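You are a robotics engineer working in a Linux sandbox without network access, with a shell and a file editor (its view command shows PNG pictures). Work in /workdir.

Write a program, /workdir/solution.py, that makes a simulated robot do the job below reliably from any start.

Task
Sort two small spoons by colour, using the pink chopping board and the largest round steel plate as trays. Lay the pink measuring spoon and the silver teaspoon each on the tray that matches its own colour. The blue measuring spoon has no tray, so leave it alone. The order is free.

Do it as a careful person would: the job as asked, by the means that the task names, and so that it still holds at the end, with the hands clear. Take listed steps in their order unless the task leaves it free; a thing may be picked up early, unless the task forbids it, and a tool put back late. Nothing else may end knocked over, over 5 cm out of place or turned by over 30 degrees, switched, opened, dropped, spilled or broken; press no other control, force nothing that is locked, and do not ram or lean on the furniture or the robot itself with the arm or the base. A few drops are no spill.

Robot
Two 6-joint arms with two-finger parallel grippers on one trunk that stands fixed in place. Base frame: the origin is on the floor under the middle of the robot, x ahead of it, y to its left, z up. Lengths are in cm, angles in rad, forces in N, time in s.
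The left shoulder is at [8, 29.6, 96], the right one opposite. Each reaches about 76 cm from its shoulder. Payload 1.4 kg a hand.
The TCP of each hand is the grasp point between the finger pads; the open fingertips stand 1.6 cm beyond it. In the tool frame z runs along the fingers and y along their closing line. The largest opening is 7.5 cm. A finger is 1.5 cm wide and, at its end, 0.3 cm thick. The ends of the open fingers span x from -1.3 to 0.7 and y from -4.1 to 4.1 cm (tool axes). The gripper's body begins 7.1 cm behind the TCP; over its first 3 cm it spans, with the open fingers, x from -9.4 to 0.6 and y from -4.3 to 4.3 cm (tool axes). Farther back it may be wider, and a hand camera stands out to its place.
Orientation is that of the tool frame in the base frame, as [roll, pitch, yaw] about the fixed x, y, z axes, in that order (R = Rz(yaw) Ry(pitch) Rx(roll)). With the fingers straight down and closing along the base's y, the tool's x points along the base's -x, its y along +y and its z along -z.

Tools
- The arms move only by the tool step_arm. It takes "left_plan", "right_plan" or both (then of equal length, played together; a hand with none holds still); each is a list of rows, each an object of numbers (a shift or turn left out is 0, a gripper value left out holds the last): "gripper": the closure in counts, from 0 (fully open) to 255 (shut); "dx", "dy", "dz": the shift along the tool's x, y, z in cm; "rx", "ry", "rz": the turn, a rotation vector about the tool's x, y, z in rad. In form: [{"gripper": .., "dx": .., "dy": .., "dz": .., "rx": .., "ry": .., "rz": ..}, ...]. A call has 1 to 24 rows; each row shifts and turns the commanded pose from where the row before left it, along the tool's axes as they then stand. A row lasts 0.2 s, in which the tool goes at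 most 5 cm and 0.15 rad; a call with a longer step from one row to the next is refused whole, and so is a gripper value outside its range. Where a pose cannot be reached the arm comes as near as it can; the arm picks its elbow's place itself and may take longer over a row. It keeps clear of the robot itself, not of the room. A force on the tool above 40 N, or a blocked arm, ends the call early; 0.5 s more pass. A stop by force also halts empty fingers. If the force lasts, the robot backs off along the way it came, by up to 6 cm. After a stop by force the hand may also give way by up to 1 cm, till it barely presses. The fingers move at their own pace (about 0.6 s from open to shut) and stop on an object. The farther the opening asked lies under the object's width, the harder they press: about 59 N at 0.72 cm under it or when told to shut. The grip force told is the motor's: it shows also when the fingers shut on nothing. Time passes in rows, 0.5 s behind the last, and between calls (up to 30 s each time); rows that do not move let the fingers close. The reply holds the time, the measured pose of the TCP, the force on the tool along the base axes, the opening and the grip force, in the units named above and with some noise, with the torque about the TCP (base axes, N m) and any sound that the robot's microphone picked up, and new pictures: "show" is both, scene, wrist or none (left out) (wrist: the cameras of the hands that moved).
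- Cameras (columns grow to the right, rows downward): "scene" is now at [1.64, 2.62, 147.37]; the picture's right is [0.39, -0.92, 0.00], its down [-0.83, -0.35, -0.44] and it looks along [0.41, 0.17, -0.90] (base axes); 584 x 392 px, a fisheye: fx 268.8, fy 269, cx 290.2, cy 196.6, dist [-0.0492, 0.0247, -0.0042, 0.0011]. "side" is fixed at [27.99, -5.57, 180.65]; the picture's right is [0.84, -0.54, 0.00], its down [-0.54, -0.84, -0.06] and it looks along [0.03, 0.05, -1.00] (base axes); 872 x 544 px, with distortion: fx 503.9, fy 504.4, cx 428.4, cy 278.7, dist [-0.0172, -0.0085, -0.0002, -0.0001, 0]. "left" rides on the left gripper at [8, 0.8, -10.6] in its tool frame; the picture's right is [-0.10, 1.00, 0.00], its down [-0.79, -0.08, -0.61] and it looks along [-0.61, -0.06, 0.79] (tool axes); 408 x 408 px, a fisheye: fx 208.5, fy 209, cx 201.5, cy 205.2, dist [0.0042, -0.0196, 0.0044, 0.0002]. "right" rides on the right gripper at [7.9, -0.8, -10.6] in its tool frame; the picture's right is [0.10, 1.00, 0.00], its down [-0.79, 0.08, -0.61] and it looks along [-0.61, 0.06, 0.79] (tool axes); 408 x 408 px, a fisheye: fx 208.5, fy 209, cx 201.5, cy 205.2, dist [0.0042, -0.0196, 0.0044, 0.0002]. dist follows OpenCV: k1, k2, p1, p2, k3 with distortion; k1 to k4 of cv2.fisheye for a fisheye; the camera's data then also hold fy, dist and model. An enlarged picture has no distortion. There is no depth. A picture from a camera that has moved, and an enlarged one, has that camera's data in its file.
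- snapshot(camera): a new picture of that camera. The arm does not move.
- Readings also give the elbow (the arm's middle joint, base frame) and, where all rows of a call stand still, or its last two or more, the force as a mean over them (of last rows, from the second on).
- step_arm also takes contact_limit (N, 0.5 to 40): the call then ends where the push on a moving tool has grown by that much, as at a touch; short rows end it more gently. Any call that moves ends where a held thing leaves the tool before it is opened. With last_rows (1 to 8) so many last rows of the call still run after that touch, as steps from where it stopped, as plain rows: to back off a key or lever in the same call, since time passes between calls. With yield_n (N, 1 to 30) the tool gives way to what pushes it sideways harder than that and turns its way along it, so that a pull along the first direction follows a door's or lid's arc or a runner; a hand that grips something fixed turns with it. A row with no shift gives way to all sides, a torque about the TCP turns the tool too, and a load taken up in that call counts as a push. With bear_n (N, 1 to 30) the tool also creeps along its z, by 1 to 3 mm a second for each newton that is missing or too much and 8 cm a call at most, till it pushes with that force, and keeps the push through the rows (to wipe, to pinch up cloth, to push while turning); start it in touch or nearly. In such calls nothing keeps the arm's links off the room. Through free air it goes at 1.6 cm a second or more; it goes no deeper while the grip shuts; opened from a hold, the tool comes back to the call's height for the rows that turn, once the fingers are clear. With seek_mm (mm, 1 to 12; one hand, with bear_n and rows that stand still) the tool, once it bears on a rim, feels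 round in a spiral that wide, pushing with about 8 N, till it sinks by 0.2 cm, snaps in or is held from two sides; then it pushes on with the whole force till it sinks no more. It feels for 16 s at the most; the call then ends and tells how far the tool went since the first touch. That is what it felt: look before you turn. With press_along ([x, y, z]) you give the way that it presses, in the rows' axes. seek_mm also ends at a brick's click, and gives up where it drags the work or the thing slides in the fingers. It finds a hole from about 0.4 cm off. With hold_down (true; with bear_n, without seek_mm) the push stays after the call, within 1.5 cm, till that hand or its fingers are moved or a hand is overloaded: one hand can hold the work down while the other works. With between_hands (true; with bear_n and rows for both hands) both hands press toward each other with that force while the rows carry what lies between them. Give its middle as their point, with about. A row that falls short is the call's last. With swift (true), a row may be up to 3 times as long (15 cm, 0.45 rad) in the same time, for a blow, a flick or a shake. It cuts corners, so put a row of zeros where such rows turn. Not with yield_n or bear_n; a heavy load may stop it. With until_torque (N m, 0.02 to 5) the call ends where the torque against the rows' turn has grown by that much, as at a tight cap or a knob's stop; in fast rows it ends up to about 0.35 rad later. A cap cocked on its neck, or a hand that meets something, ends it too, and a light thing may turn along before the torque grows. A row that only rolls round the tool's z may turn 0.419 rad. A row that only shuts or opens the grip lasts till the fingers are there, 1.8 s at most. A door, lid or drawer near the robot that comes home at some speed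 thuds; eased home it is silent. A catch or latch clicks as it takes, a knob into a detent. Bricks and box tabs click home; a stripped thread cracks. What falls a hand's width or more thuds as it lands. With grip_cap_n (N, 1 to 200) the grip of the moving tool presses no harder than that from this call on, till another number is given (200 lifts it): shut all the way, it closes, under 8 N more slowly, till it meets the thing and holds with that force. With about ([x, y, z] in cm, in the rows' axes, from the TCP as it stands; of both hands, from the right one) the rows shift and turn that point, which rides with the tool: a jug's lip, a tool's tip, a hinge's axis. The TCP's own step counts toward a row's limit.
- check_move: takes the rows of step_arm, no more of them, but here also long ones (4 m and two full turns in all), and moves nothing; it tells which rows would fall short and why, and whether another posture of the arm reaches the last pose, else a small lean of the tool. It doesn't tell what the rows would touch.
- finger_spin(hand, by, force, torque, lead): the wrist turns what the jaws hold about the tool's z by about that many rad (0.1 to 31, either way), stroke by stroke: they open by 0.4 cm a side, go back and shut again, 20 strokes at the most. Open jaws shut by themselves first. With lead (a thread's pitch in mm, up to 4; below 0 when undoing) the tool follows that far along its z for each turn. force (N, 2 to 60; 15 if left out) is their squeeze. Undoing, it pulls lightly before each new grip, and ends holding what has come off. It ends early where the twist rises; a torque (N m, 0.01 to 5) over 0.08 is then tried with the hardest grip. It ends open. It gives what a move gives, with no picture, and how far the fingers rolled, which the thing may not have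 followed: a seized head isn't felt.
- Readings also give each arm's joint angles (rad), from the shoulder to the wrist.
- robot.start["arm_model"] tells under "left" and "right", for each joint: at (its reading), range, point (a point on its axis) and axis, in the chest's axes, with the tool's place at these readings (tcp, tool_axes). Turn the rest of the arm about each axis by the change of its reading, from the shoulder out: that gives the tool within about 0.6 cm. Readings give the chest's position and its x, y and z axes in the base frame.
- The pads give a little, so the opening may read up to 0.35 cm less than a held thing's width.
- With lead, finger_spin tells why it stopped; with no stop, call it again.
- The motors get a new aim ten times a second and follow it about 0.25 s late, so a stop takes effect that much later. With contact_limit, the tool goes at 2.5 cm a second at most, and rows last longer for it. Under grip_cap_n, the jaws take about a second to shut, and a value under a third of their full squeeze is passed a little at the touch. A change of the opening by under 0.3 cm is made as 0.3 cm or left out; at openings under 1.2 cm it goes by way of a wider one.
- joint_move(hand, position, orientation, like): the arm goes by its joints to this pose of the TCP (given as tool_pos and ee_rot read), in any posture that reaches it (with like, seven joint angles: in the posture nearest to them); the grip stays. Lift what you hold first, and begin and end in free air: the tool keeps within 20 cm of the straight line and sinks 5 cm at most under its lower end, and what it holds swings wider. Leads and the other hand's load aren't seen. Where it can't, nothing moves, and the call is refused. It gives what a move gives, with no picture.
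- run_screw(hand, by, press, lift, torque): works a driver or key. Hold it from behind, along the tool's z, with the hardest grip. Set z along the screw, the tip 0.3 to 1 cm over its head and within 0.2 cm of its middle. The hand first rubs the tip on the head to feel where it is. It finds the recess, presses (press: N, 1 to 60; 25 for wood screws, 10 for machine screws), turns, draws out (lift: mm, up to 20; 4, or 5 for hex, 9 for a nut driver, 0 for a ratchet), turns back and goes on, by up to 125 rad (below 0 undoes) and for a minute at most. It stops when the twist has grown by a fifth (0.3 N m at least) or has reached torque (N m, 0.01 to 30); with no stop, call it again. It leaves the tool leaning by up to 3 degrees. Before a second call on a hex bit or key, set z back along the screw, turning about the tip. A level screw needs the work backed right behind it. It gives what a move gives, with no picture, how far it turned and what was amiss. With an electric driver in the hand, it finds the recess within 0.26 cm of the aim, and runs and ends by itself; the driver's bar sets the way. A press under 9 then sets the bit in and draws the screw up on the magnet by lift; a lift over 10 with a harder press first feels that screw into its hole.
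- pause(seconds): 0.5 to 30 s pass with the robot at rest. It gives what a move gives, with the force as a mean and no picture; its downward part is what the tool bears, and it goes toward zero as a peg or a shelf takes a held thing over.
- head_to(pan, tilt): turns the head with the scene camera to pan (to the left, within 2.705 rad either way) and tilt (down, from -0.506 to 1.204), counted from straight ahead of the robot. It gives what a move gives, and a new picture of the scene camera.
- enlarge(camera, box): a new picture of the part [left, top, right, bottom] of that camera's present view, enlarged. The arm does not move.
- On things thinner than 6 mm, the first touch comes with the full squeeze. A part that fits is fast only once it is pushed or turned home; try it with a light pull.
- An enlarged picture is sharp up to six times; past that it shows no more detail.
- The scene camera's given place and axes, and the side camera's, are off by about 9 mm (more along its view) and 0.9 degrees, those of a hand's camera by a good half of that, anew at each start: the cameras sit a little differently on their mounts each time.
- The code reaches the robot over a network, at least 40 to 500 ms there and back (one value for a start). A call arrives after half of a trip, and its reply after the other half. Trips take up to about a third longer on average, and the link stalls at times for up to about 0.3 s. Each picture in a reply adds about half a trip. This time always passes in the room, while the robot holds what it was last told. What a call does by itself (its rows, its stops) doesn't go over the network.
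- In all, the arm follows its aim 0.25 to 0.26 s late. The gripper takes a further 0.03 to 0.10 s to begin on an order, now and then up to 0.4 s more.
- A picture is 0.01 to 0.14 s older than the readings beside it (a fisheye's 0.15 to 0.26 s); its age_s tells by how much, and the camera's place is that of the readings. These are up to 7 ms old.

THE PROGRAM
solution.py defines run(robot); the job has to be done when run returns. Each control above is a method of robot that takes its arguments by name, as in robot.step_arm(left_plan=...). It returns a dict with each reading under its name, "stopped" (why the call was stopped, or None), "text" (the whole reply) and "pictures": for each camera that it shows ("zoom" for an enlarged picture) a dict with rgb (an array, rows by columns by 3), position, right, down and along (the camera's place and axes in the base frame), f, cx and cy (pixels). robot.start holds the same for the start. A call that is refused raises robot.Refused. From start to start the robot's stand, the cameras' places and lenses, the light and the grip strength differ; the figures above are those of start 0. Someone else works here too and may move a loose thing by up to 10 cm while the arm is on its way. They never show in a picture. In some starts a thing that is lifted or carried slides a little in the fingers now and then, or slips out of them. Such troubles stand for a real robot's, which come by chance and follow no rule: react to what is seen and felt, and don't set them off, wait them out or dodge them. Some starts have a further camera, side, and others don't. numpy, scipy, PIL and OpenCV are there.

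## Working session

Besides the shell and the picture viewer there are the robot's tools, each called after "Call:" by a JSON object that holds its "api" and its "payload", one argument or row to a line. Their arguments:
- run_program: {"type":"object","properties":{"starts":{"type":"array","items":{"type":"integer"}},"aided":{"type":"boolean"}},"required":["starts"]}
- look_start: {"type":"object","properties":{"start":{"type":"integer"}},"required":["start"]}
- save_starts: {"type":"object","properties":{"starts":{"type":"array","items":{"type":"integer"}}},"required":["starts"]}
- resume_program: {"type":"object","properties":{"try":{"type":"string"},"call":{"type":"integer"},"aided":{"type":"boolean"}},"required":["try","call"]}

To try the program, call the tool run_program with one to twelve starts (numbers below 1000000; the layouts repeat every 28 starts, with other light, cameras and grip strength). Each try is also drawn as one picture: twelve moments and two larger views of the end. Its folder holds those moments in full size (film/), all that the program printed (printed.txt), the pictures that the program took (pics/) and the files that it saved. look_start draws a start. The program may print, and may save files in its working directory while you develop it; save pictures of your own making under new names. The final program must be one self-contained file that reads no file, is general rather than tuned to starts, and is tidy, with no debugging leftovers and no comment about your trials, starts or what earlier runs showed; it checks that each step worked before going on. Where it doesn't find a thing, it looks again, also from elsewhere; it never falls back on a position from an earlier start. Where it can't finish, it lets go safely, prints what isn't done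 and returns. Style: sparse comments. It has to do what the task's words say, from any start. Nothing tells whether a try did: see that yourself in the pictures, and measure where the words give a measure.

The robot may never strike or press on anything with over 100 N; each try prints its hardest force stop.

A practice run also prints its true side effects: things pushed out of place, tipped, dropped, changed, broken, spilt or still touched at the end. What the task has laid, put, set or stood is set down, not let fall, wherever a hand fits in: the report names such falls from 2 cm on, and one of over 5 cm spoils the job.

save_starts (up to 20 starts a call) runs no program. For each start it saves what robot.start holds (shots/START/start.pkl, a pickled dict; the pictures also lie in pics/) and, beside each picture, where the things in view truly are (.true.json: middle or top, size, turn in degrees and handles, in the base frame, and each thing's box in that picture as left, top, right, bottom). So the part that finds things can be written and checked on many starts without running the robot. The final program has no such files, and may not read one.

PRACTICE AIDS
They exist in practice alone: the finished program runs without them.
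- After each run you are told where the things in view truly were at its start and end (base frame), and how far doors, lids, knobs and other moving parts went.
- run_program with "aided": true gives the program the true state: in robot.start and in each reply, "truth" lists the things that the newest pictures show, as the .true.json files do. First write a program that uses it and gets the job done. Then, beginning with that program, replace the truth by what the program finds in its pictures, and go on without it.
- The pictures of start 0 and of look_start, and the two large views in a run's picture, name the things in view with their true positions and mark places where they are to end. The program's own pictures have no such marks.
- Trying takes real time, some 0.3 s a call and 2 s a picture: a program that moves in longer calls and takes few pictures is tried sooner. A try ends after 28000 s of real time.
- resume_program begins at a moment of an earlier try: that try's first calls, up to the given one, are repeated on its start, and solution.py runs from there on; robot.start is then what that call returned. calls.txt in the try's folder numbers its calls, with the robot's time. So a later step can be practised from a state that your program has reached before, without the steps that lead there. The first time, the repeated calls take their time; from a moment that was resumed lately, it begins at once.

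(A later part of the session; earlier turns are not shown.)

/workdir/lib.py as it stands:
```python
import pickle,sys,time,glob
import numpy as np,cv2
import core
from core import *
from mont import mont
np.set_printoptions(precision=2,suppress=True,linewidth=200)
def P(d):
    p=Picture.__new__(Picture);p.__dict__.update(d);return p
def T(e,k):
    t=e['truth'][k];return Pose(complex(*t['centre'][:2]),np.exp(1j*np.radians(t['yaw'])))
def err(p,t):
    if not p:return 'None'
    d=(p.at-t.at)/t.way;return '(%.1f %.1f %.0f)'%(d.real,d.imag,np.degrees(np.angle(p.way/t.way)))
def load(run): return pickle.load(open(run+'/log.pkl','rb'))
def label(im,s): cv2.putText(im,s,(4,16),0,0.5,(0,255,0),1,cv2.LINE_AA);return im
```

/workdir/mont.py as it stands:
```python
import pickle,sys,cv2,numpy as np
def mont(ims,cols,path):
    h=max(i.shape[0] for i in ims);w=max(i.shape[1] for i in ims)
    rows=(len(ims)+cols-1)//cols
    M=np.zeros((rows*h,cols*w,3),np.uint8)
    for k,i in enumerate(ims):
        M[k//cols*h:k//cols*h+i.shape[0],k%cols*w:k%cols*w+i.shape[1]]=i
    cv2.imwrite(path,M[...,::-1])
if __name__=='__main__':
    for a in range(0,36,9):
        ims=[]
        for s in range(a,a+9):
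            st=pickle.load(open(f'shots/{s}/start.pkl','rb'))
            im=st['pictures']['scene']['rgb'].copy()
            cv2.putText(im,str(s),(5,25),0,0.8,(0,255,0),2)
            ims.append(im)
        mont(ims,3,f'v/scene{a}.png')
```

View /workdir/v/a.png

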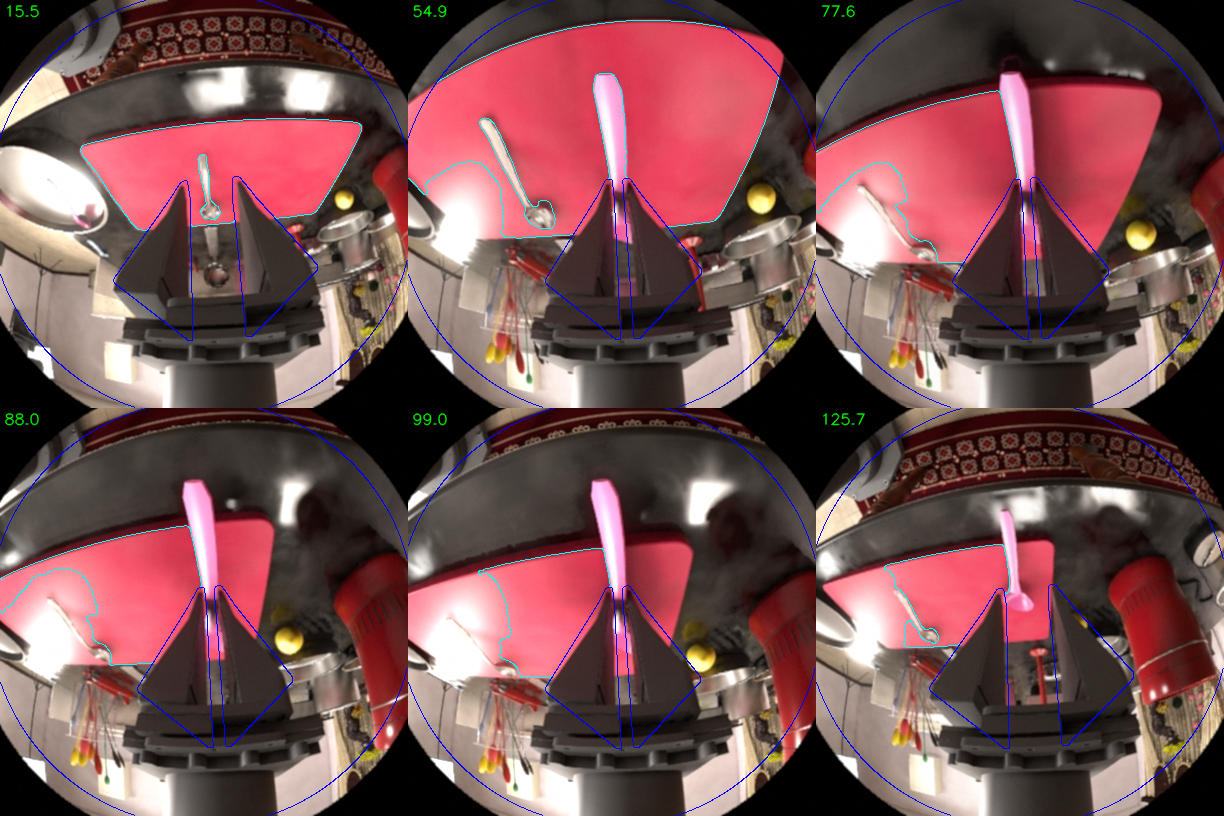

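```bash
cd /workdir && wc -l core.py tail.py lib.py && cat core.py
```

```text
  788 core.py
   67 tail.py
   15 lib.py
  870 total
"""Lays the pink measuring spoon on the pink board and the teaspoon on the large steel plate.

Lengths are in cm. Places and directions on the counter are complex numbers, x + iy.
"""
from collections import namedtuple

import cv2
import numpy as np
from scipy import ndimage
from scipy.optimize import least_squares
from scipy.spatial.transform import Rotation

Shape = namedtuple("Shape", "name tray length bowl handle rise")
Pose = namedtuple("Pose", "at way")

PINK = Shape("pink measuring spoon", "board", 13.5, (2.0, 2.0), (0.65, 0.45), 1.4)
TEA = Shape("teaspoon", "plate", 14.0, (2.2, 1.45), (0.45, 0.25), 1.2)
BOARD_HALF = (11.0, 17.5)
PLATE_RADIUS, PLATE_FLOOR_RADIUS, PLATE_RIM = 12.4, 10.4, 2.4
FLOOR = {"board": 1.2, "plate": 0.4, "counter": 0.0}

TIP = np.array([0.7, 0.0, 1.6])
UP = np.array([0.0, 0.0, 1.0])
FINGER = (
    [[0.7, 0, 1.6], [0.7, 0.15, 1.6], [-0.9, 0, 1.6], [0.7, 0.68, -0.3], [-1.7, 0, -0.3]],
    [[0.7, 0, -0.3], [0.7, 0.68, -0.3], [-1.7, 0, -0.3], [0.7, 2.7, -6], [0.7, 0, -7], [-4.5, 0, -7]],
)
OPENING = 3.4
GRIP_FORCE = 30
LEANS = np.radians(np.arange(18, 39, 2))


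class Trouble(Exception):
    pass


# Geometry

def turn(vector):
    return cv2.Rodrigues(np.asarray(vector, float))[0]


def turn_of(matrix):
    return Rotation.from_matrix(matrix).as_rotvec()


def point(at, z):
    at = np.asarray(at)
    return np.stack([at.real, at.imag, np.zeros(at.shape) + z], -1)


def flat(points):
    return points[..., 0] + 1j * points[..., 1]


def hand_frame(way, lean):
    """Fingers down, closing across `way` and leaning toward it."""
    return turn([0, 0, np.angle(way)]) @ turn([0, -lean, 0]) @ np.diag([-1.0, 1.0, -1.0])


def board_inset(board, at):
    local = (at - board.at) / board.way
    dx, dy = np.abs(local.real) - BOARD_HALF[0] + 1, np.abs(local.imag) - BOARD_HALF[1] + 1
    return 1 - np.hypot(np.maximum(dx, 0), np.maximum(dy, 0)) - np.minimum(np.maximum(dx, dy), 0)


def inset(tray, pose, at):
    """How far places lie inside the level part of a tray."""
    return board_inset(pose, at) if tray == "board" else PLATE_FLOOR_RADIUS - np.abs(at - pose.at)


def outline(shape):
    """Points and outward normals along the handle and round the bowl, the bowl toward +x."""
    a, b = shape.bowl
    along = np.linspace(0.3 - shape.length / 2, shape.length / 2 - 2 * a - 0.6, 14)
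    half = np.linspace(*shape.handle, 14)
    angle = np.linspace(-2.5, 2.5, 18)
    normal = b * np.cos(angle) + 1j * a * np.sin(angle)
    handle = np.r_[along + 1j * half, along - 1j * half], np.repeat([1j, -1j], 14)
    bowl = shape.length / 2 - a + a * np.cos(angle) + 1j * b * np.sin(angle), normal / np.abs(normal)
    return handle, bowl


def rim_of(shape):
    return np.concatenate([part[0] for part in outline(shape)])


# Pictures

class Picture:
    def __init__(self, data):
        self.rgb = data["rgb"]
        self.position = np.array(data["position"], float)
        self.axes = np.array([data["right"], data["down"], data["along"]], float)
        self.focal = np.array([data["f"], data.get("fy", data["f"])])
        self.centre = np.array([data["cx"], data["cy"]])
        self.fisheye = np.r_[np.ravel(data["dist"])[::-1], 1] if data.get("model") == "fisheye" else None
        self.clear = np.ones(self.rgb.shape[:2], np.uint8)
        if self.fisheye is not None:
            rows, columns = np.indices(self.clear.shape)
            self.clear[np.hypot(columns - self.centre[0], rows - self.centre[1]) > 1.02 * self.focal[0]] = 0

    def project(self, points):
        v = (points - self.position) @ self.axes.T
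        if self.fisheye is None:
            scale = 1 / np.maximum(v[..., 2], 1e-3)
        else:
            radius = np.hypot(v[..., 0], v[..., 1]) + 1e-9
            angle = np.minimum(np.arctan2(radius, v[..., 2]), 1.5)
            scale = angle * np.polyval(self.fisheye, angle ** 2) / radius
        return v[..., :2] * scale[..., None] * self.focal + self.centre

    def rays(self, pixels):
        v = (pixels - self.centre) / self.focal
        radius = np.hypot(v[..., 0], v[..., 1]) + 1e-9
        angle = np.arctan(radius)
        if self.fisheye is not None:
            for _ in range(6):
                angle = radius / np.polyval(self.fisheye, angle ** 2)
        return np.c_[v * (np.sin(angle) / radius)[:, None], np.cos(angle)] @ self.axes

    def tilt(self, pivot, vector):
        rotation = turn(vector)
        self.position = pivot + rotation @ (self.position - pivot)
        self.axes = self.axes @ rotation.T


def on_level(origin, rays, z):
    return flat(origin + rays * ((origin[2] - z) / np.maximum(-rays[:, 2], 0.05))[:, None])


def redness(rgb):
    rgb = rgb.astype(np.float32)
    return (rgb[..., 0] - rgb[..., 1]) / (rgb[..., 0] + rgb[..., 1] + 40)


def blueing(rgb):
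    """Hue among the reds: about 0 for red, 1 for magenta."""
    rgb = rgb.astype(np.float32)
    return (rgb[..., 2] - rgb[..., 1]) / np.maximum(rgb[..., 0] - rgb[..., 1], 10)


def ramp(value, low, high):
    return np.clip((value - low) / (high - low), 0, 1).astype(np.float32)


class TopView:
    """A picture redrawn as seen from straight above the level z."""
    CELL = 0.1

    def __init__(self, picture, middle, half, z):
        steps = np.arange(-half, half, self.CELL)
        self.corner = middle - half * (1 + 1j)
        pixels = picture.project(point(middle + steps + 1j * steps[:, None], z)).astype(np.float32)
        self.rgb = cv2.remap(picture.rgb, pixels, None, cv2.INTER_LINEAR, borderMode=cv2.BORDER_REPLICATE)
        self.seen = cv2.remap(picture.clear, pixels, None, cv2.INTER_NEAREST).astype(np.float32)

    def edges(self, blur):
        """Edge strength (0 to 1) and twice the normal's angle, as one complex number."""
        logs = cv2.GaussianBlur(np.log(self.rgb.astype(np.float32) + 40), None, 0.8)
        slope = (cv2.Sobel(logs, -1, 1, 0) + 1j * cv2.Sobel(logs, -1, 0, 1)) / 8
        edge = (slope ** 2).mean(2) / ((np.abs(slope) ** 2).mean(2) + 0.025 ** 2)
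        return ndimage.gaussian_filter(edge * cv2.erode(self.seen, None), blur / self.CELL)

    def sample(self, layer, at):
        cells = (at - self.corner) / self.CELL
        return ndimage.map_coordinates(layer, [cells.imag, cells.real], order=1)

    def peaks(self, terms, ways, count):
        """The best poses of a stencil, given as (layer, points, weights); complex layers hold edges."""
        best = way_of = None
        for way in ways:
            total = 0
            for layer, points, weights in terms:
                cells = np.round(points * way / (2 * self.CELL))
                size = int(np.abs(cells).max()) + 1
                kernel = np.zeros((2 * size + 1,) * 2, complex)
                np.add.at(kernel, (cells.imag.astype(int) + size, cells.real.astype(int) + size), weights)
                pairs = [(layer, kernel.real)]
                if np.iscomplexobj(layer):
                    kernel *= way ** 2
                    pairs = [(layer.real, kernel.real), (layer.imag, kernel.imag)]
                for values, part in pairs:
                    total = total + cv2.filter2D(values[::2, ::2].astype(np.float32), -1, part,
                                                 borderType=cv2.BORDER_CONSTANT)
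            if best is None:
                best, way_of = total, np.full(total.shape, way, complex)
            way_of[total > best] = way
            best = np.maximum(best, total)
        rows, columns = np.nonzero(best == ndimage.maximum_filter(best, 9))
        order = np.argsort(-best[rows, columns])[:count]
        return [(Pose(self.corner + 2 * self.CELL * (c + 1j * r), way_of[r, c]), best[r, c])
                for r, c in zip(rows[order], columns[order])]


# Finding the trays

def board_blob(picture):
    rgb = cv2.GaussianBlur(picture.rgb, None, 0.8)
    red = (redness(rgb) > 0.26) & (blueing(rgb) > 0) & (blueing(rgb) < 0.36) & (picture.clear > 0)
    for least in (100, None):
        if least is None:
            least = 0.62 * np.median(rgb[blob, 0])
        labels, count = ndimage.label(ndimage.binary_opening(red & (rgb[..., 0] > least), iterations=2))
        if not count:
            return None
        blob = labels == 1 + np.argmax(np.bincount(labels.ravel())[1:])
    return blob if blob.sum() > 600 else None


def board_hue(picture):
    blob = board_blob(picture)
    return None if blob is None else float(np.median(blueing(picture.rgb)[blob]))


def board_rays(picture):
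    """Lines of sight to the visible parts of the board's outline."""
    blob = board_blob(picture)
    if blob is None:
        return None
    contour = max(cv2.findContours(blob.astype(np.uint8), cv2.RETR_EXTERNAL, cv2.CHAIN_APPROX_NONE)[0], key=len)[:, 0]
    free = ndimage.binary_erosion(picture.clear, iterations=3)
    contour = contour[free[contour[:, 1], contour[:, 0]]]
    return picture.rays(contour[::1 + len(contour) // 250].astype(float)) if len(contour) > 60 else None


def fit_board(picture, rays, guesses, z, pivot, slack):
    """Fits the board's pose, the height of its top and, within `slack`, the camera's tilt about `pivot`."""
    def misfit(x, guess):
        rotation = turn([x[4], x[5], 0])
        origin = pivot + rotation @ (picture.position - pivot)
        at = on_level(origin, rays @ rotation.T, z + x[3])
        board = Pose(guess.at + x[0] + 1j * x[1], guess.way * np.exp(1j * x[2]))
        distance = np.linalg.norm(point(at, z) - origin, axis=1)
        return np.r_[board_inset(board, at) / distance * np.median(distance), x / np.r_[40, 40, 2, slack]]

    fits = []
    for guess in guesses:
        x = np.zeros(6)
        for scale in (1.5, 0.5, 0.2):
            fit = least_squares(misfit, x, args=(guess,), loss="cauchy", f_scale=scale, max_nfev=25,
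                                x_scale=[1, 1, 0.05, 1, 0.05, 0.05])
            x = fit.x
        fits.append((fit.cost, np.mean(np.abs(fit.fun[:-6]) < 0.45), x, guess))
    _, share, x, guess = min(fits, key=lambda entry: entry[0])
    if share < 0.55:
        return None
    return Pose(guess.at + x[0] + 1j * x[1], guess.way * np.exp(1j * x[2])), z + x[3], np.r_[x[4:], 0]


def find_whole_board(picture):
    """The board's pose and the height of its top, which follows from its size."""
    rays = board_rays(picture)
    if rays is None:
        return None
    unit = on_level(picture.position, rays, picture.position[2] - 1) - flat(picture.position)
    middle, sides, angle = cv2.minAreaRect(point(100 * unit, 0)[:, :2].astype(np.float32))
    depth = 200 * np.sqrt(np.prod(BOARD_HALF) / max(np.prod(sides), 1))
    way = np.exp(1j * np.radians(angle)) * (1 if sides[0] < sides[1] else 1j)
    guess = Pose(flat(picture.position) + complex(*middle) * depth / 100, way)
    fit = fit_board(picture, rays, [guess], picture.position[2] - depth, picture.position, [100, 1e-3, 1e-3])
    return fit and fit[:2]


def find_plate(picture, near, reach, counter):
    view = TopView(picture, near, reach + PLATE_RADIUS, counter + PLATE_RIM)
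    normals = np.exp(2j * np.pi * np.arange(90) / 90)
    radii = PLATE_RADIUS + np.array([-0.6, -0.3, 0.0])
    stencil = (view.edges(0.2), np.outer(radii, normals).ravel(), np.tile(normals ** 2, 3) / 270)
    for plate, score in view.peaks([stencil], [1], 3):
        seen = view.sample(view.seen, plate.at + PLATE_RADIUS * normals).mean()
        colour = view.sample(np.abs(redness(view.rgb)), plate.at + 6 * normals)
        if score > 0.4 * max(seen, 0.45) and np.median(colour) < 0.15:
            return plate
    return None


# Finding the spoons

def spoon_layers(view, shape, hue):
    red = redness(view.rgb)
    pink = ramp(red, 0.05, 0.12) * ramp(blueing(view.rgb) - hue, 0.05, 0.14) * ramp(view.rgb[..., 0], 80, 130)
    if shape is PINK:
        body = pink
    else:
        ground = cv2.medianBlur(view.rgb, 61)
        shade = np.log((view.rgb.max(2) + 40.0) / (ground.max(2) + 40.0))
        body = ramp(np.hypot(shade / 0.3, (red - redness(ground)) / 0.15), 0.15, 1) * (1 - pink)
    return ndimage.gaussian_filter(body * view.seen, 1), view.edges(0.12)


def spoon_parts(shape):
    """For the handle and the bowl: outline, normals, points within and points around."""
    (handle, across), (bowl, outward) = outline(shape)
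    middle = shape.length / 2 - shape.bowl[0]
    beyond = -shape.length / 2 - np.linspace(0.6, 1.5, 4)
    return [(handle, across, handle.real + 0.3j * handle.imag, np.r_[handle + 0.5 * across, beyond, beyond]),
            (bowl, outward, np.r_[middle + 0.7 * (bowl - middle), middle + 0.3 * (bowl - middle)], bowl + 0.6 * outward)]


def fit_spoon(view, layers, shape, pose):
    """Moves both ends of the spoon's outline to fit; returns the ends and the score."""
    body, edges = layers
    parts = spoon_parts(shape)

    def score(ends):
        span = (ends[:, 1:] - ends[:, :1]) / shape.length
        way = span / np.abs(span)
        found = []
        for rim, normals, within, around in parts:
            rim, within, around = (ends.mean(1, keepdims=True) + span * p.real + 1j * way * p.imag
                                   for p in (rim, within, around))
            edge = (view.sample(edges, rim) / (normals * way) ** 2).real.mean(1)
            fill = view.sample(body, within).mean(1) - view.sample(body, around).mean(1)
            found.append((edge + fill) / 2 / np.maximum(view.sample(view.seen, rim).mean(1), 0.7))
        stretch = np.maximum(np.abs(np.abs(span[:, 0]) - 1.02) - 0.1, 0)
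        return 0.5 * np.min(found, 0) + 0.5 * np.mean(found, 0) - 2 * stretch

    grid = (np.arange(-1, 2) + 1j * np.arange(-1, 2)[:, None]).ravel()
    moves = np.stack(np.meshgrid(grid, grid), -1).reshape(-1, 2) * pose.way
    ends = pose.at + pose.way * shape.length * np.array([-0.5, 0.5])
    for step in (0.6, 0.6, 0.3, 0.3, 0.15, 0.15, 0.07):
        scores = score(ends + step * moves)
        ends = ends + step * moves[np.argmax(scores)]
    return ends, scores.max()


def find_spoon(picture, shape, hue, near, reach, floor_at, ways=None):
    """The spoon's pose and its score; `floor_at` gives the height of what lies under a place."""
    z = floor_at(near) + shape.rise / 2
    view = TopView(picture, near, reach + shape.length / 2 + 2, z)
    layers = body, edges = spoon_layers(view, shape, hue)
    coarse_body, coarse_edges = ndimage.gaussian_filter(body, 1.5), ndimage.gaussian_filter(edges, 1.5)
    parts = spoon_parts(shape)
    terms = [(coarse_body, np.concatenate([p for part in parts for p in part[2:]]),
              np.concatenate([np.full(len(p), sign / len(p)) for part in parts for sign, p in zip((1, -1), part[2:])])),
             (coarse_edges, np.concatenate([part[0] for part in parts]),
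              np.concatenate([part[1] ** 2 / len(part[1]) for part in parts]))]
    if ways is None:
        ways = np.exp(2j * np.pi * np.arange(72) / 72)
    fits = [fit_spoon(view, layers, shape, pose) for pose, _ in view.peaks(terms, ways, 12)]
< truncated lines 347-470 >
...self.aim[0][2] > floor - 5:
            before = self.tip[2]
            if not self.shift(-0.4 * UP, 0.3):
                return False
            stalls = stalls + 1 if before - self.tip[2] < 0.1 else 0
            if stalls >= (2 if self.tip[2] < floor + 0.7 else 5):
                return self.shift(0.4 * stalls * UP, 0.5)
        return False

    def open_to(self, gap):
        return self.play([{"gripper": int(255 * (1 - gap / 7.5))}, {}, {}])

    def shut(self):
        return self.play([{"gripper": 255}] + [{}] * 6, grip_cap_n=GRIP_FORCE)

    def park(self):
        side = 1 if self.hand == "left" else -1
        if self.tip[2] < 97 and self.can_reach(point(flat(self.tip), 98), self.aim[1]):
            self.move(point(flat(self.tip), 98))
        return self.move(np.array([24.0, 44.0 * side, 98.0]), hand_frame(np.exp(0.3j * side), 0.25), 4.0)


# The job

class Job:
    def __init__(self, robot):
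        self.robot = robot
        self.arm = Arm(robot, "left")
        self.trays, self.spoons = {}, {}
        self.counter = self.hue = None
        self.mount, self.tilt = np.zeros(3), np.zeros(3)
        self.holding = False

    def surface(self, at):
        if board_inset(self.trays["board"], at) > 0:
            return "board"
        return "plate" if abs(at - self.trays["plate"].at) < PLATE_RADIUS else "counter"

    def floor(self, at):
        return self.counter + FLOOR[self.surface(at)]

    def is_placed(self, shape):
        spoon = self.spoons.get(shape)
        return spoon is not None and inset(
            shape.tray, self.trays[shape.tray], spoon.at + spoon.way * rim_of(shape)).min() > 0

    # Looking

    def survey(self):
        """Finds the trays and the spoons with the head camera."""
        for pan, tilt in ((0.1, 1.0), (0.5, 0.9), (-0.4, 0.9), (0.1, 0.7), (0.1, 1.2)):
            wide = Picture(self.robot.head_to(pan=pan, tilt=tilt)["pictures"]["scene"])
            found = find_whole_board(wide)
            plate = found and find_plate(wide, found[0].at, 45, found[1] - FLOOR["board"])
            if not plate:
                continue
            middle = (found[0].at + plate.at) / 2
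            ring = middle + (abs(plate.at - middle) + 21) * np.exp(2j * np.pi * np.arange(24) / 24)
            pixels = wide.project(point(ring, found[1]))
            box = np.clip([pixels.min(0), pixels.max(0)], 0, wide.clear.shape[::-1]).ravel()
            picture = Picture(self.robot.enlarge(camera="scene", box=[int(v) for v in box])["pictures"]["zoom"])
            found = find_whole_board(picture)
            plate = found and find_plate(picture, plate.at, 14, found[1] - FLOOR["board"])
            if plate:
                break
        else:
            raise Trouble("the board and the plate were not both found")
        self.trays = {"board": found[0], "plate": plate}
        counter, hue = found[1] - FLOOR["board"], board_hue(picture)
        if self.hue is None:
            self.counter = counter
        for shape in (PINK, TEA):
            spoon, score = find_spoon(picture, shape, hue, middle, 24, lambda at: counter + FLOOR[self.surface(at)])
            self.spoons[shape] = spoon if score > 0.3 else None

    def hand_picture(self):
        self.arm.play([{}, {}], show="wrist")
        picture = Picture(self.arm.reply["pictures"][self.arm.hand])
        picture.position += self.arm.frame @ self.mount
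        picture.clear[cv2.dilate(finger_mask(picture, self.arm), np.ones((5, 5), np.uint8)) > 0] = 0
        picture.tilt(self.arm.tip, self.tilt)
        return picture

    def calibrate(self):
        """Learns the hand camera's mounting from the fingertips, and the hand's tilt and height from the board."""
        self.arm.open_to(OPENING)
        for aside in (3, -4, 0, 7):
            board = self.trays["board"]
            way = board.way * np.sign((board.way / self.outward(board.at)).real)
            self.travel(board.at - way * (11 + 1j * aside), self.counter + 11.5, way, LEANS[0])
            self.mount, self.tilt = np.zeros(3), np.zeros(3)
            mount = mount_error(self.hand_picture(), self.arm)
            if mount is not None:
                self.mount = mount
            picture = self.hand_picture()
            fit = self.see_board(picture, [5, 0.3, 0.3])
            if fit:
                self.trays["board"], self.counter, self.tilt = fit[0], fit[1] - FLOOR["board"], fit[2]
                if mount is not None:
                    self.hue = board_hue(picture)
                    return
        raise Trouble("the hand camera could not be calibrated on the board")

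    def see_board(self, picture, slack):
        rays, board = board_rays(picture), self.trays["board"]
        guesses = [Pose(board.at + board.way * by, board.way) for by in (0, 7, -7, 7j, -7j)]
        return rays is not None and fit_board(picture, rays, guesses, self.counter + FLOOR["board"], self.arm.tip, slack)

    def see_tray(self, picture, tray):
        if tray == "board":
            fit = self.see_board(picture, [0.2, 0.005, 0.005])
            pose = fit and fit[0]
        else:
            pose = find_plate(picture, self.trays[tray].at, 13, self.counter)
        if pose:
            self.trays[tray] = pose
        return bool(pose)

    def see_spoon(self, picture, shape, near):
        spoon, score = find_spoon(picture, shape, self.hue, near, 11, self.floor)
        return spoon if score > 0.3 else None

    # Moving

    def outward(self, at):
        offset = at - flat(self.arm.pivots[0])
        return offset / abs(offset)

    def frame(self, way, lean):
        return turn(-self.tilt) @ hand_frame(way, lean)

    def can_work(self, at, way, lean):
        return all(self.arm.can_reach(point(at, self.counter + height), self.frame(way, lean)) for height in (4.8, -1))

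    def travel(self, at, z, way, lean):
        """Takes the empty hand to a place above the things, leaning farther or stopping short where it must."""
        if abs(at - flat(self.arm.tip)) > 1.5:
            self.arm.rise(self.counter + 4.5)
        for short in np.arange(0, 12, 1.5):
            tip = point(at - short * self.outward(at), z)
            for more in np.radians([0, 3, 6, 9]):
                if self.arm.can_reach(tip, self.frame(way, lean + more)):
                    if not self.arm.move(tip, self.frame(way, lean + more)):
                        raise Trouble("the arm was stopped on its way")
                    return
        raise Trouble("a place is out of reach")

    def plan_grasp(self, shape, spoon):
        """A place on the handle, the hand's direction and its lean; the fingertips keep off rims and edges."""
        options = []
        for along in np.arange(-5.5, 1.1, 0.5):
            at = spoon.at + along * spoon.way
            tips = at + spoon.way * (np.array([[-0.8], [0.8]]) + 1j * np.array([-2, 0, 2])).ravel()
            radius = np.abs(tips - self.trays["plate"].at)
            on_rim = np.mean((radius > PLATE_FLOOR_RADIUS) & (radius < PLATE_RADIUS + 0.4))
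            on_edge = np.mean(np.abs(board_inset(self.trays["board"], tips)) < 0.5)
            for way in (spoon.way, -spoon.way):
                swing = np.angle(self.outward(at) / way)
                if abs(swing) > 1.9:
                    continue
                for askew in np.unique(np.clip(swing, [0, -0.25], [0, 0.25])):
                    for lean in LEANS:
                        cost = (abs(along + 0.5) + 20 * on_rim + 4 * on_edge + 12 * (lean - LEANS[0])
                                + 10 * abs(askew) + abs(swing))
                        options.append((cost, at - 0.4 * way, way * np.exp(1j * askew), lean))
        for _, at, way, lean in sorted(options, key=lambda option: option[0]):
            if self.can_work(at, way, lean):
                return at, way, lean
        raise Trouble(f"the {shape.name} is out of reach")

    def pick(self, shape):
        """Closes in on the handle by sight, feels for the surface and grips; returns the hand's direction and lean."""
        arm = self.arm
        arm.open_to(OPENING)
        stage = 0
        for _ in range(14):
            expected = self.spoons[shape]
            if stage < 2:
                at, way, lean = self.plan_grasp(shape, expected)
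            floor = self.floor(at)
            if stage == 0:
                self.travel(at - 3 * way, floor + 7.5, way, lean)
            elif stage == 1:
                self.travel(at, floor + 3, way, lean)
                arm.settle(point(at, floor + 3), np.array([0.25, 0.25, 1.0]))
            elif not arm.touch_down(floor):
                raise Trouble("no surface was felt under the fingers")
            picture = self.hand_picture()
            spoon = self.see_spoon(picture, shape, expected.at)
            if spoon is None:
                if stage == 0:
                    raise Trouble(f"the {shape.name} is not where it was seen")
                stage = 0
                arm.rise(self.counter + 4.5)
                continue
            self.spoons[shape] = spoon
            moved = abs(spoon.at - expected.at) + 5 * abs(spoon.way - expected.way)
            if stage == 0:
                self.see_tray(picture, "board" if self.surface(expected.at) == "board" else "plate")
                stage = int(moved < 2)
                continue
            miss = (flat(arm.tip) - (spoon.at + (at - expected.at) * spoon.way / expected.way)) / spoon.way
            if stage == 1:
                stage = 0 if moved > 3 else 2 if abs(miss.imag) < 0.5 and abs(miss.real) < 1.2 else 1
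                continue
            if abs(miss.imag) < 0.9 and abs(miss.real) < 2 and moved < 3:
                arm.shut()
                if arm.gap > 0.1:
                    self.holding = True
                    return way, lean
                arm.open_to(OPENING)
            stage = 0
            arm.rise(self.counter + 4.5)
        raise Trouble(f"the {shape.name} could not be gripped")

    def plan_spot(self, shape, held, way, lean):
        """A place for the fingertips and the hand's direction that lay the spoon on a free part of its tray."""
        tray = self.trays[shape.tray]
        other_shape = TEA if shape is PINK else PINK
        other = self.spoons[other_shape]
        steps = np.arange(-12, 12.1, 0.75)
        middles = tray.at + (steps + 1j * steps[:, None]).ravel()
        options = []
        for swing in np.radians([0, -15, 15, -30, 30, -50, 50, -75, 75]):
            new_way = way * np.exp(1j * swing)
            rim = middles[:, None] + new_way * held.way * rim_of(shape)[::3]
            margin = inset(shape.tray, tray, rim).min(1)
            cost = 0.3 * np.abs(middles - tray.at) + 3 * np.maximum(3 - margin, 0) + 2 * abs(swing)
            if other is not None:
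                room = np.abs(rim[..., None] - other.at - other.way * rim_of(other_shape)[::3]).min((1, 2))
                cost += 2 * np.maximum(4.5 - room, 0) + 20 * (room < 1.5)
            options += [(c, middle - new_way * held.at, new_way) for c, middle in zip(cost[margin > 0.5], middles[margin > 0.5])]
        for _, at, new_way in sorted(options, key=lambda option: option[0])[:1500]:
            if self.can_work(at, new_way, lean):
                return at, new_way
        raise Trouble(f"no free place on the {shape.tray} is in reach")

    def check_hold(self, moved):
        if self.arm.gap < 0.05 or "left the tool" in (self.arm.reply["stopped"] or ""):
            self.holding = False
            raise Trouble("the spoon slipped out of the fingers")
        if not moved:
            raise Trouble("the arm was stopped while it carried a spoon")

    def carry(self, at, way, lean):
        """Carries the spoon just high enough to clear the plate's rim."""
        arm, z = self.arm, self.counter + PLATE_RIM + 1.7
        self.check_hold(arm.rise(z))
        start, frame = flat(arm.aim[0]), arm.aim[1]
        spin = turn_of(frame.T @ self.frame(way, lean))
        count = int(abs(at - start) / 7) + 1
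        for part in np.arange(1, count + 1) / count:
            height = arm.aim[0][2] + np.clip(z - arm.tip[2], -0.8, 0.8)
            self.check_hold(arm.move(point(start + part * (at - start), height), frame @ turn(part * spin), 1.5))

    def place(self, shape, way, lean):
        arm, spoon = self.arm, self.spoons[shape]
        held = Pose(((spoon.at - flat(arm.tip)) / way).real, np.sign((spoon.way / way).real))
        other = TEA if shape is PINK else PINK
        lowered = False
        at, way = self.plan_spot(shape, held, way, lean)
        for _ in range(8):
            if not lowered:
                self.carry(at, way, lean)
            picture = self.hand_picture()
            self.check_hold(True)
            tray = self.trays[shape.tray]
            self.see_tray(picture, shape.tray)
            if abs(self.trays[shape.tray].at - tray.at) > 1.5:
                at, way = self.plan_spot(shape, held, way, lean)
                lowered = False
            elif lowered:
                self.release()
                self.spoons[shape] = Pose(at + way * held.at, way * held.way)
                return
            else:
                self.check_hold(arm.touch_down(self.floor(at)))
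                lowered = True
        raise Trouble(f"the {shape.tray} did not stay in place")

    def release(self):
        self.arm.open_to(self.arm.gap + 1.0)
        self.arm.open_to(2.8)
        self.holding = False
        self.arm.rise(self.counter + 4.5)

    def withdraw(self):
        """Sets down whatever is held and takes the hand away."""
        arm = self.arm
        if self.holding:
            arm.touch_down(self.floor(flat(arm.tip)))
            self.release()
        if self.counter is not None and arm.tip[2] < self.counter + 8:
            arm.rise(self.counter + 4.5)
            arm.shift(point(-3 * self.outward(flat(arm.tip)), 6))
        arm.park()

    def sort(self):
        """Returns the spoons that are not seen on their trays at the end."""
        Arm(self.robot, "right").park()
        for turn_left in range(10, -1, -1):
            try:
                self.withdraw()
                self.survey()
                left = [shape for shape in (PINK, TEA) if not self.is_placed(shape)]
                if not left or not turn_left:
                    break
                if self.hue is None:
                    self.calibrate()
                shape = next((shape for shape in left if self.spoons[shape]), None)
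                if shape is None:
                    raise Trouble(f"the {left[0].name} was not found")
                self.place(shape, *self.pick(shape))
            except (Trouble, self.robot.Refused) as trouble:
                print(f"Looking again: {trouble}")
        return left


def run(robot):
    left = Job(robot).sort()
    for shape in left:
        print(f"Not done: the {shape.name} is not seen on the {shape.tray}.")
    if not left:
        print("Done: both spoons lie on their trays.")
```

```bash
cd /workdir && cat tail.py && cat lib.py && ls runs && ls runs/007*
```

```text
import pickle as _pk, copy as _cp, time as _tm
np.set_printoptions(precision=2, suppress=True, linewidth=200)
_LOG=[];_TH={};_T=[0.0];_OUT=[]
_KEY={('measuring spoon',13.5):'pink',('teaspoon',14.0):'tea',('chopping board',22.0):'board',('large steel plate',25.0):'plate',('measuring spoon',9.5):'blue'}
def _p(*a): _OUT.append('%6.1f '%_T[0]+' '.join(str(x) for x in a))
_print=print
def print(*a): _p('>>',*a); _print(*a)
def _f(p): return 'None' if not p else '(%.1f %.1f %.0f)'%(p.at.real,p.at.imag,np.degrees(np.angle(p.way)))
def _e(p,k):
    if not p or k not in _TH: return ''
    t=_TH[k];w=np.exp(1j*np.radians(t['yaw']));d=(p.at-complex(*t['centre'][:2]))/w
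    return 'err(%.1f %.1f %.0f)'%(d.real,d.imag,np.degrees(np.angle(p.way/w)))
def _note(r):
    _T[0]=r.get('time_s',_T[0])
    if r.get('pictures'):
        for t in r.get('truth') or []:
            k=_KEY.get((t['name'],t.get('size',[0])[0]))
            if k:
                if k not in _TH or np.linalg.norm(np.array(_TH[k]['centre'])-t['centre'])>0.25: _p('      TRUTH',k,t['centre'],t['yaw'],t['tilt'],t['foot_top_z'])
                _TH[k]=t
class _Proxy:
    def __init__(s,r): s._r=r;s.start=r.start;s.Refused=r.Refused;s.n=0;_note(r.start)
    def __getattr__(s,n):
        def f(**k):
            r=getattr(s._r,n)(**k);s.n+=1;_note(r)
            if n=='step_arm':
                h='left' if 'left_plan' in k else 'right'
                tip=np.array(r[h+'_tool_pos'])+Rotation.from_euler('xyz',r[h+'_ee_rot']).as_matrix()@TIP
                _p('   #%d'%s.n,h[0],len(k[h+'_plan']),tip,'F',r[h+'_force'],'gap',r[h+'_finger_gap'],r[h+'_grasp_force'],r['stopped'] or '',[(a,r[a]) for a in r if 'reach' in a or 'sound' in a or 'heard' in a] or '')
            return r
        return f
def _wrap(name,rep):
    f=globals()[name]
    def g(*a,**k):
        t=_tm.time();o=f(*a,**k);rep(a,o,'%.1fs'%(_tm.time()-t));return o
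    globals()[name]=g
def _pic(p): return dict(p.__dict__)
def _rs(a,o,t):
    k='pink' if a[1] is PINK else 'tea'
    _p('spoon',k,'zoom' if a[0].fisheye is None else 'hand',_f(o[0]),'%.2f'%o[1],_e(o[0],k),t)
    J=_J[0]
    _LOG.append(dict(kind='spoon',t=_T[0],k=k,pic=_pic(a[0]),hue=a[2],near=a[3],reach=a[4],floor=a[5](a[3])-FLOOR[J.surface(a[3])],trays={n:tuple(v) for n,v in J.trays.items()},out=(tuple(o[0]) if o[0] else None,o[1]),truth=_cp.deepcopy(_TH),holding=J.holding,tip=J.arm.tip))
def _rp(a,o,t):
    _p('plate',_f(o),_e(o,'plate'),t)
    _LOG.append(dict(kind='plate',t=_T[0],pic=_pic(a[0]),near=a[1],reach=a[2],floor=a[3],out=o and tuple(o),truth=_cp.deepcopy(_TH),holding=_J[0].holding))
def _rb(a,o,t):
    _p('board',*((_f(o[0]),_e(o[0],'board'),'z %.2f'%o[1],np.degrees(o[2])) if o else (None,)),t)
    _LOG.append(dict(kind='board',t=_T[0],pic=_pic(a[0]),guess=tuple(a[2][0]),z=a[3],pivot=a[4],slack=a[5],out=o and (tuple(o[0]),o[1],o[2]),truth=_cp.deepcopy(_TH),holding=_J[0].holding))
_wrap('find_spoon',_rs);_wrap('find_plate',_rp);_wrap('fit_board',_rb)
_wrap('mount_error',lambda a,o,t:_p('mount',o))
_J=[None]
def _meth(name):
    f=getattr(Job,name)
    def g(s,*a,**k):
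        _J[0]=s;_p(name.upper(),*[x.name for x in a if isinstance(x,Shape)]);t=_tm.time();o=f(s,*a,**k)
        if name.startswith('plan'):_p('  plan',np.round(o[0],1),np.round(np.degrees(np.angle(o[1]))),np.degrees(o[2:]),'%.1fs'%(_tm.time()-t))
        return o
    setattr(Job,name,g)
for _n in('survey','calibrate','pick','place','plan_grasp','plan_spot','release','withdraw','carry'):_meth(_n)
_run=run
def run(robot):
    try: _run(_Proxy(robot))
    finally:
        open('trace.txt','w').write('\n'.join(_OUT)+'\n')
        _pk.dump(_LOG,open('log.pkl','wb'))
import pickle,sys,time,glob
import numpy as np,cv2
import core
from core import *
from mont import mont
np.set_printoptions(precision=2,suppress=True,linewidth=200)
def P(d):
    p=Picture.__new__(Picture);p.__dict__.update(d);return p
def T(e,k):
    t=e['truth'][k];return Pose(complex(*t['centre'][:2]),np.exp(1j*np.radians(t['yaw'])))
def err(p,t):
    if not p:return 'None'
    d=(p.at-t.at)/t.way;return '(%.1f %.1f %.0f)'%(d.real,d.imag,np.degrees(np.angle(p.way/t.way)))
def load(run): return pickle.load(open(run+'/log.pkl','rb'))
def label(im,s): cv2.putText(im,s,(4,16),0,0.5,(0,255,0),1,cv2.LINE_AA);return im
003_start0
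004_start0
004_start1
005_start0
005_start1
006_start1
007_start0
calls.txt
film
film.png
log.pkl
pics
printed.txt
solution.py
trace.txt
```

```bash
cd /workdir && sed -n 340,475p core.py
```

```text
        ways = np.exp(2j * np.pi * np.arange(72) / 72)
    fits = [fit_spoon(view, layers, shape, pose) for pose, _ in view.peaks(terms, ways, 12)]
    ends, score = max(fits, key=lambda fit: fit[1])
    rays = point(ends, z) - picture.position
    floor = floor_at(ends.mean())
    tail, head = on_level(picture.position, rays / np.linalg.norm(rays, axis=1, keepdims=True),
                          floor + np.array([0.25, shape.rise]))
    return Pose((tail + head) / 2, (head - tail) / abs(head - tail)), score


# The fingers in the hand camera

def finger_mask(picture, arm):
    mask = np.zeros(picture.clear.shape, np.uint8)
    for side in (-1, 1):
        for part in FINGER:
            corners = (np.array(part) + [0, arm.gap / 2, 0]) * [1, side, 1]
            pixels = picture.project(arm.tcp + corners @ arm.frame.T)
            cv2.fillConvexPoly(mask, cv2.convexHull(np.round(pixels * 16).astype(np.int32)), 1, shift=4)
    return mask


def mount_error(picture, arm):
    """The shift of the camera, in tool axes, that puts the fingertips where they show against the board."""
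    column, row = np.round(picture.project(arm.tip)).astype(int)
    pattern = finger_mask(picture, arm)[row - 12:row + 22, column - 45:column + 45].astype(np.float32)
    red = picture.rgb[row - 36:row + 46, column - 69:column + 69, 0]
    dark = 1 - ramp(red / np.percentile(red, 65), 0.45, 0.8)
    _, score, _, place = cv2.minMaxLoc(cv2.matchTemplate(dark, pattern, cv2.TM_CCOEFF_NORMED))
    if score < 0.7:
        return None
    shift = (24 - np.array(place)) / picture.focal * np.linalg.norm(arm.tip - picture.position)
    return arm.frame.T @ (shift @ picture.axes[:2])


# The arm

class Arm:
    """Moves the fingertips; `aim` is their commanded pose, `tip` and `frame` the measured one."""

    def __init__(self, robot, hand):
        self.robot, self.hand = robot, hand
        model = robot.start["arm_model"][hand]
        chest, origin = np.array(robot.start["chest axes"]), np.array(robot.start["chest position"])
        joints = [i for i, (low, high) in enumerate(model["range"]) if high > low]
        self.home = np.array(model["at"])[joints]
        self.limits = np.array(model["range"])[joints].T + [[0.06], [-0.06]]
        self.limits[0, 2] = 0.42  # keeps the elbow a little bent
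        self.pivots = np.array(model["point"])[joints] @ chest + origin
        self.axes = np.array(model["axis"])[joints] @ chest
        self.home_frame = (np.array(model["tool_axes"]) @ chest).T
        self.home_tip = np.array(model["tcp"]) @ chest + origin + self.home_frame @ TIP
        self.read(robot.start)
        self.aim = self.tip, self.frame

    def read(self, reply):
        self.reply = reply
        self.tcp = np.array(reply[self.hand + "_tool_pos"])
        self.frame = Rotation.from_euler("xyz", reply[self.hand + "_ee_rot"]).as_matrix()
        self.tip = self.tcp + self.frame @ TIP
        self.gap = reply[self.hand + "_finger_gap"]

    def can_reach(self, tip, frame):
        angles = self.home
        for _ in range(30):
            rotation, shift, axes, pivots = np.eye(3), np.zeros(3), [], []
            for axis, pivot, angle in zip(self.axes, self.pivots, angles - self.home):
                axes.append(rotation @ axis)
                pivots.append(rotation @ pivot + shift)
                rotation = rotation @ turn(axis * angle)
                shift = pivots[-1] - rotation @ pivot
            place = rotation @ self.home_tip + shift
            error = np.r_[tip - place, 10 * cv2.Rodrigues(frame @ (rotation @ self.home_frame).T)[0].ravel()]
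            if np.linalg.norm(error) < 0.1:
                return True
            jacobian = np.c_[np.cross(axes, place - np.array(pivots)), 10 * np.array(axes)].T
            step = np.linalg.solve(jacobian.T @ jacobian + 0.5 * np.eye(len(angles)), jacobian.T @ error)
            angles = np.clip(angles + step / max(1, 2 * np.abs(step).max()), *self.limits)
        return False

    def play(self, rows, **options):
        for first in range(0, len(rows), 24):
            self.read(self.robot.step_arm(**{self.hand + "_plan": rows[first:first + 24]}, **options))
            if self.reply["stopped"] or "out of reach" in self.reply["text"]:
                self.aim = self.tip, self.frame
                return False
        return True

    def move(self, tip, frame=None, step=3.0):
        """A straight line, `step` cm a row; tells whether it ran to its end."""
        start, last_frame = self.aim
        frame = last_frame if frame is None else frame
        spin = turn_of(last_frame.T @ frame)
        count = int(max(np.linalg.norm(tip - start) / step, np.linalg.norm(spin) / 0.1)) + 1
        rows = []
        for _ in range(count):
            shift = last_frame.T @ (tip - start) / count + TIP - turn(spin / count) @ TIP
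            rows.append(dict(zip(("dx", "dy", "dz", "rx", "ry", "rz"), map(float, np.r_[shift, spin / count]))))
            last_frame = last_frame @ turn(spin / count)
        self.aim = tip, frame
        return self.play(rows)

    def shift(self, by, step=3.0):
        return self.move(self.aim[0] + by, step=step)

    def settle(self, tip, tolerance):
        """Works off what the soft joints leave between the fingertips and `tip`."""
        for _ in range(3):
            error = tip - self.tip
            error[np.abs(error) < tolerance] = 0
            if not error.any():
                break
            if not self.shift(np.clip(error, -1.2, 1.2), 0.6):
                return False
        return True

    def rise(self, z):
        for _ in range(3):
            if self.tip[2] > z - 0.4 or not self.shift((z - self.tip[2]) * UP, 1.0):
                break
        return self.tip[2] > z - 1.0

    def touch_down(self, floor):
        """Sinks in small steps till the fingertips stop following, then takes the pressure off."""
        stalls = 0
        while self.aim[0][2] > floor - 5:
            before = self.tip[2]
            if not self.shift(-0.4 * UP, 0.3):
                return False
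            stalls = stalls + 1 if before - self.tip[2] < 0.1 else 0
            if stalls >= (2 if self.tip[2] < floor + 0.7 else 5):
                return self.shift(0.4 * stalls * UP, 0.5)
        return False

    def open_to(self, gap):
        return self.play([{"gripper": int(255 * (1 - gap / 7.5))}, {}, {}])
```

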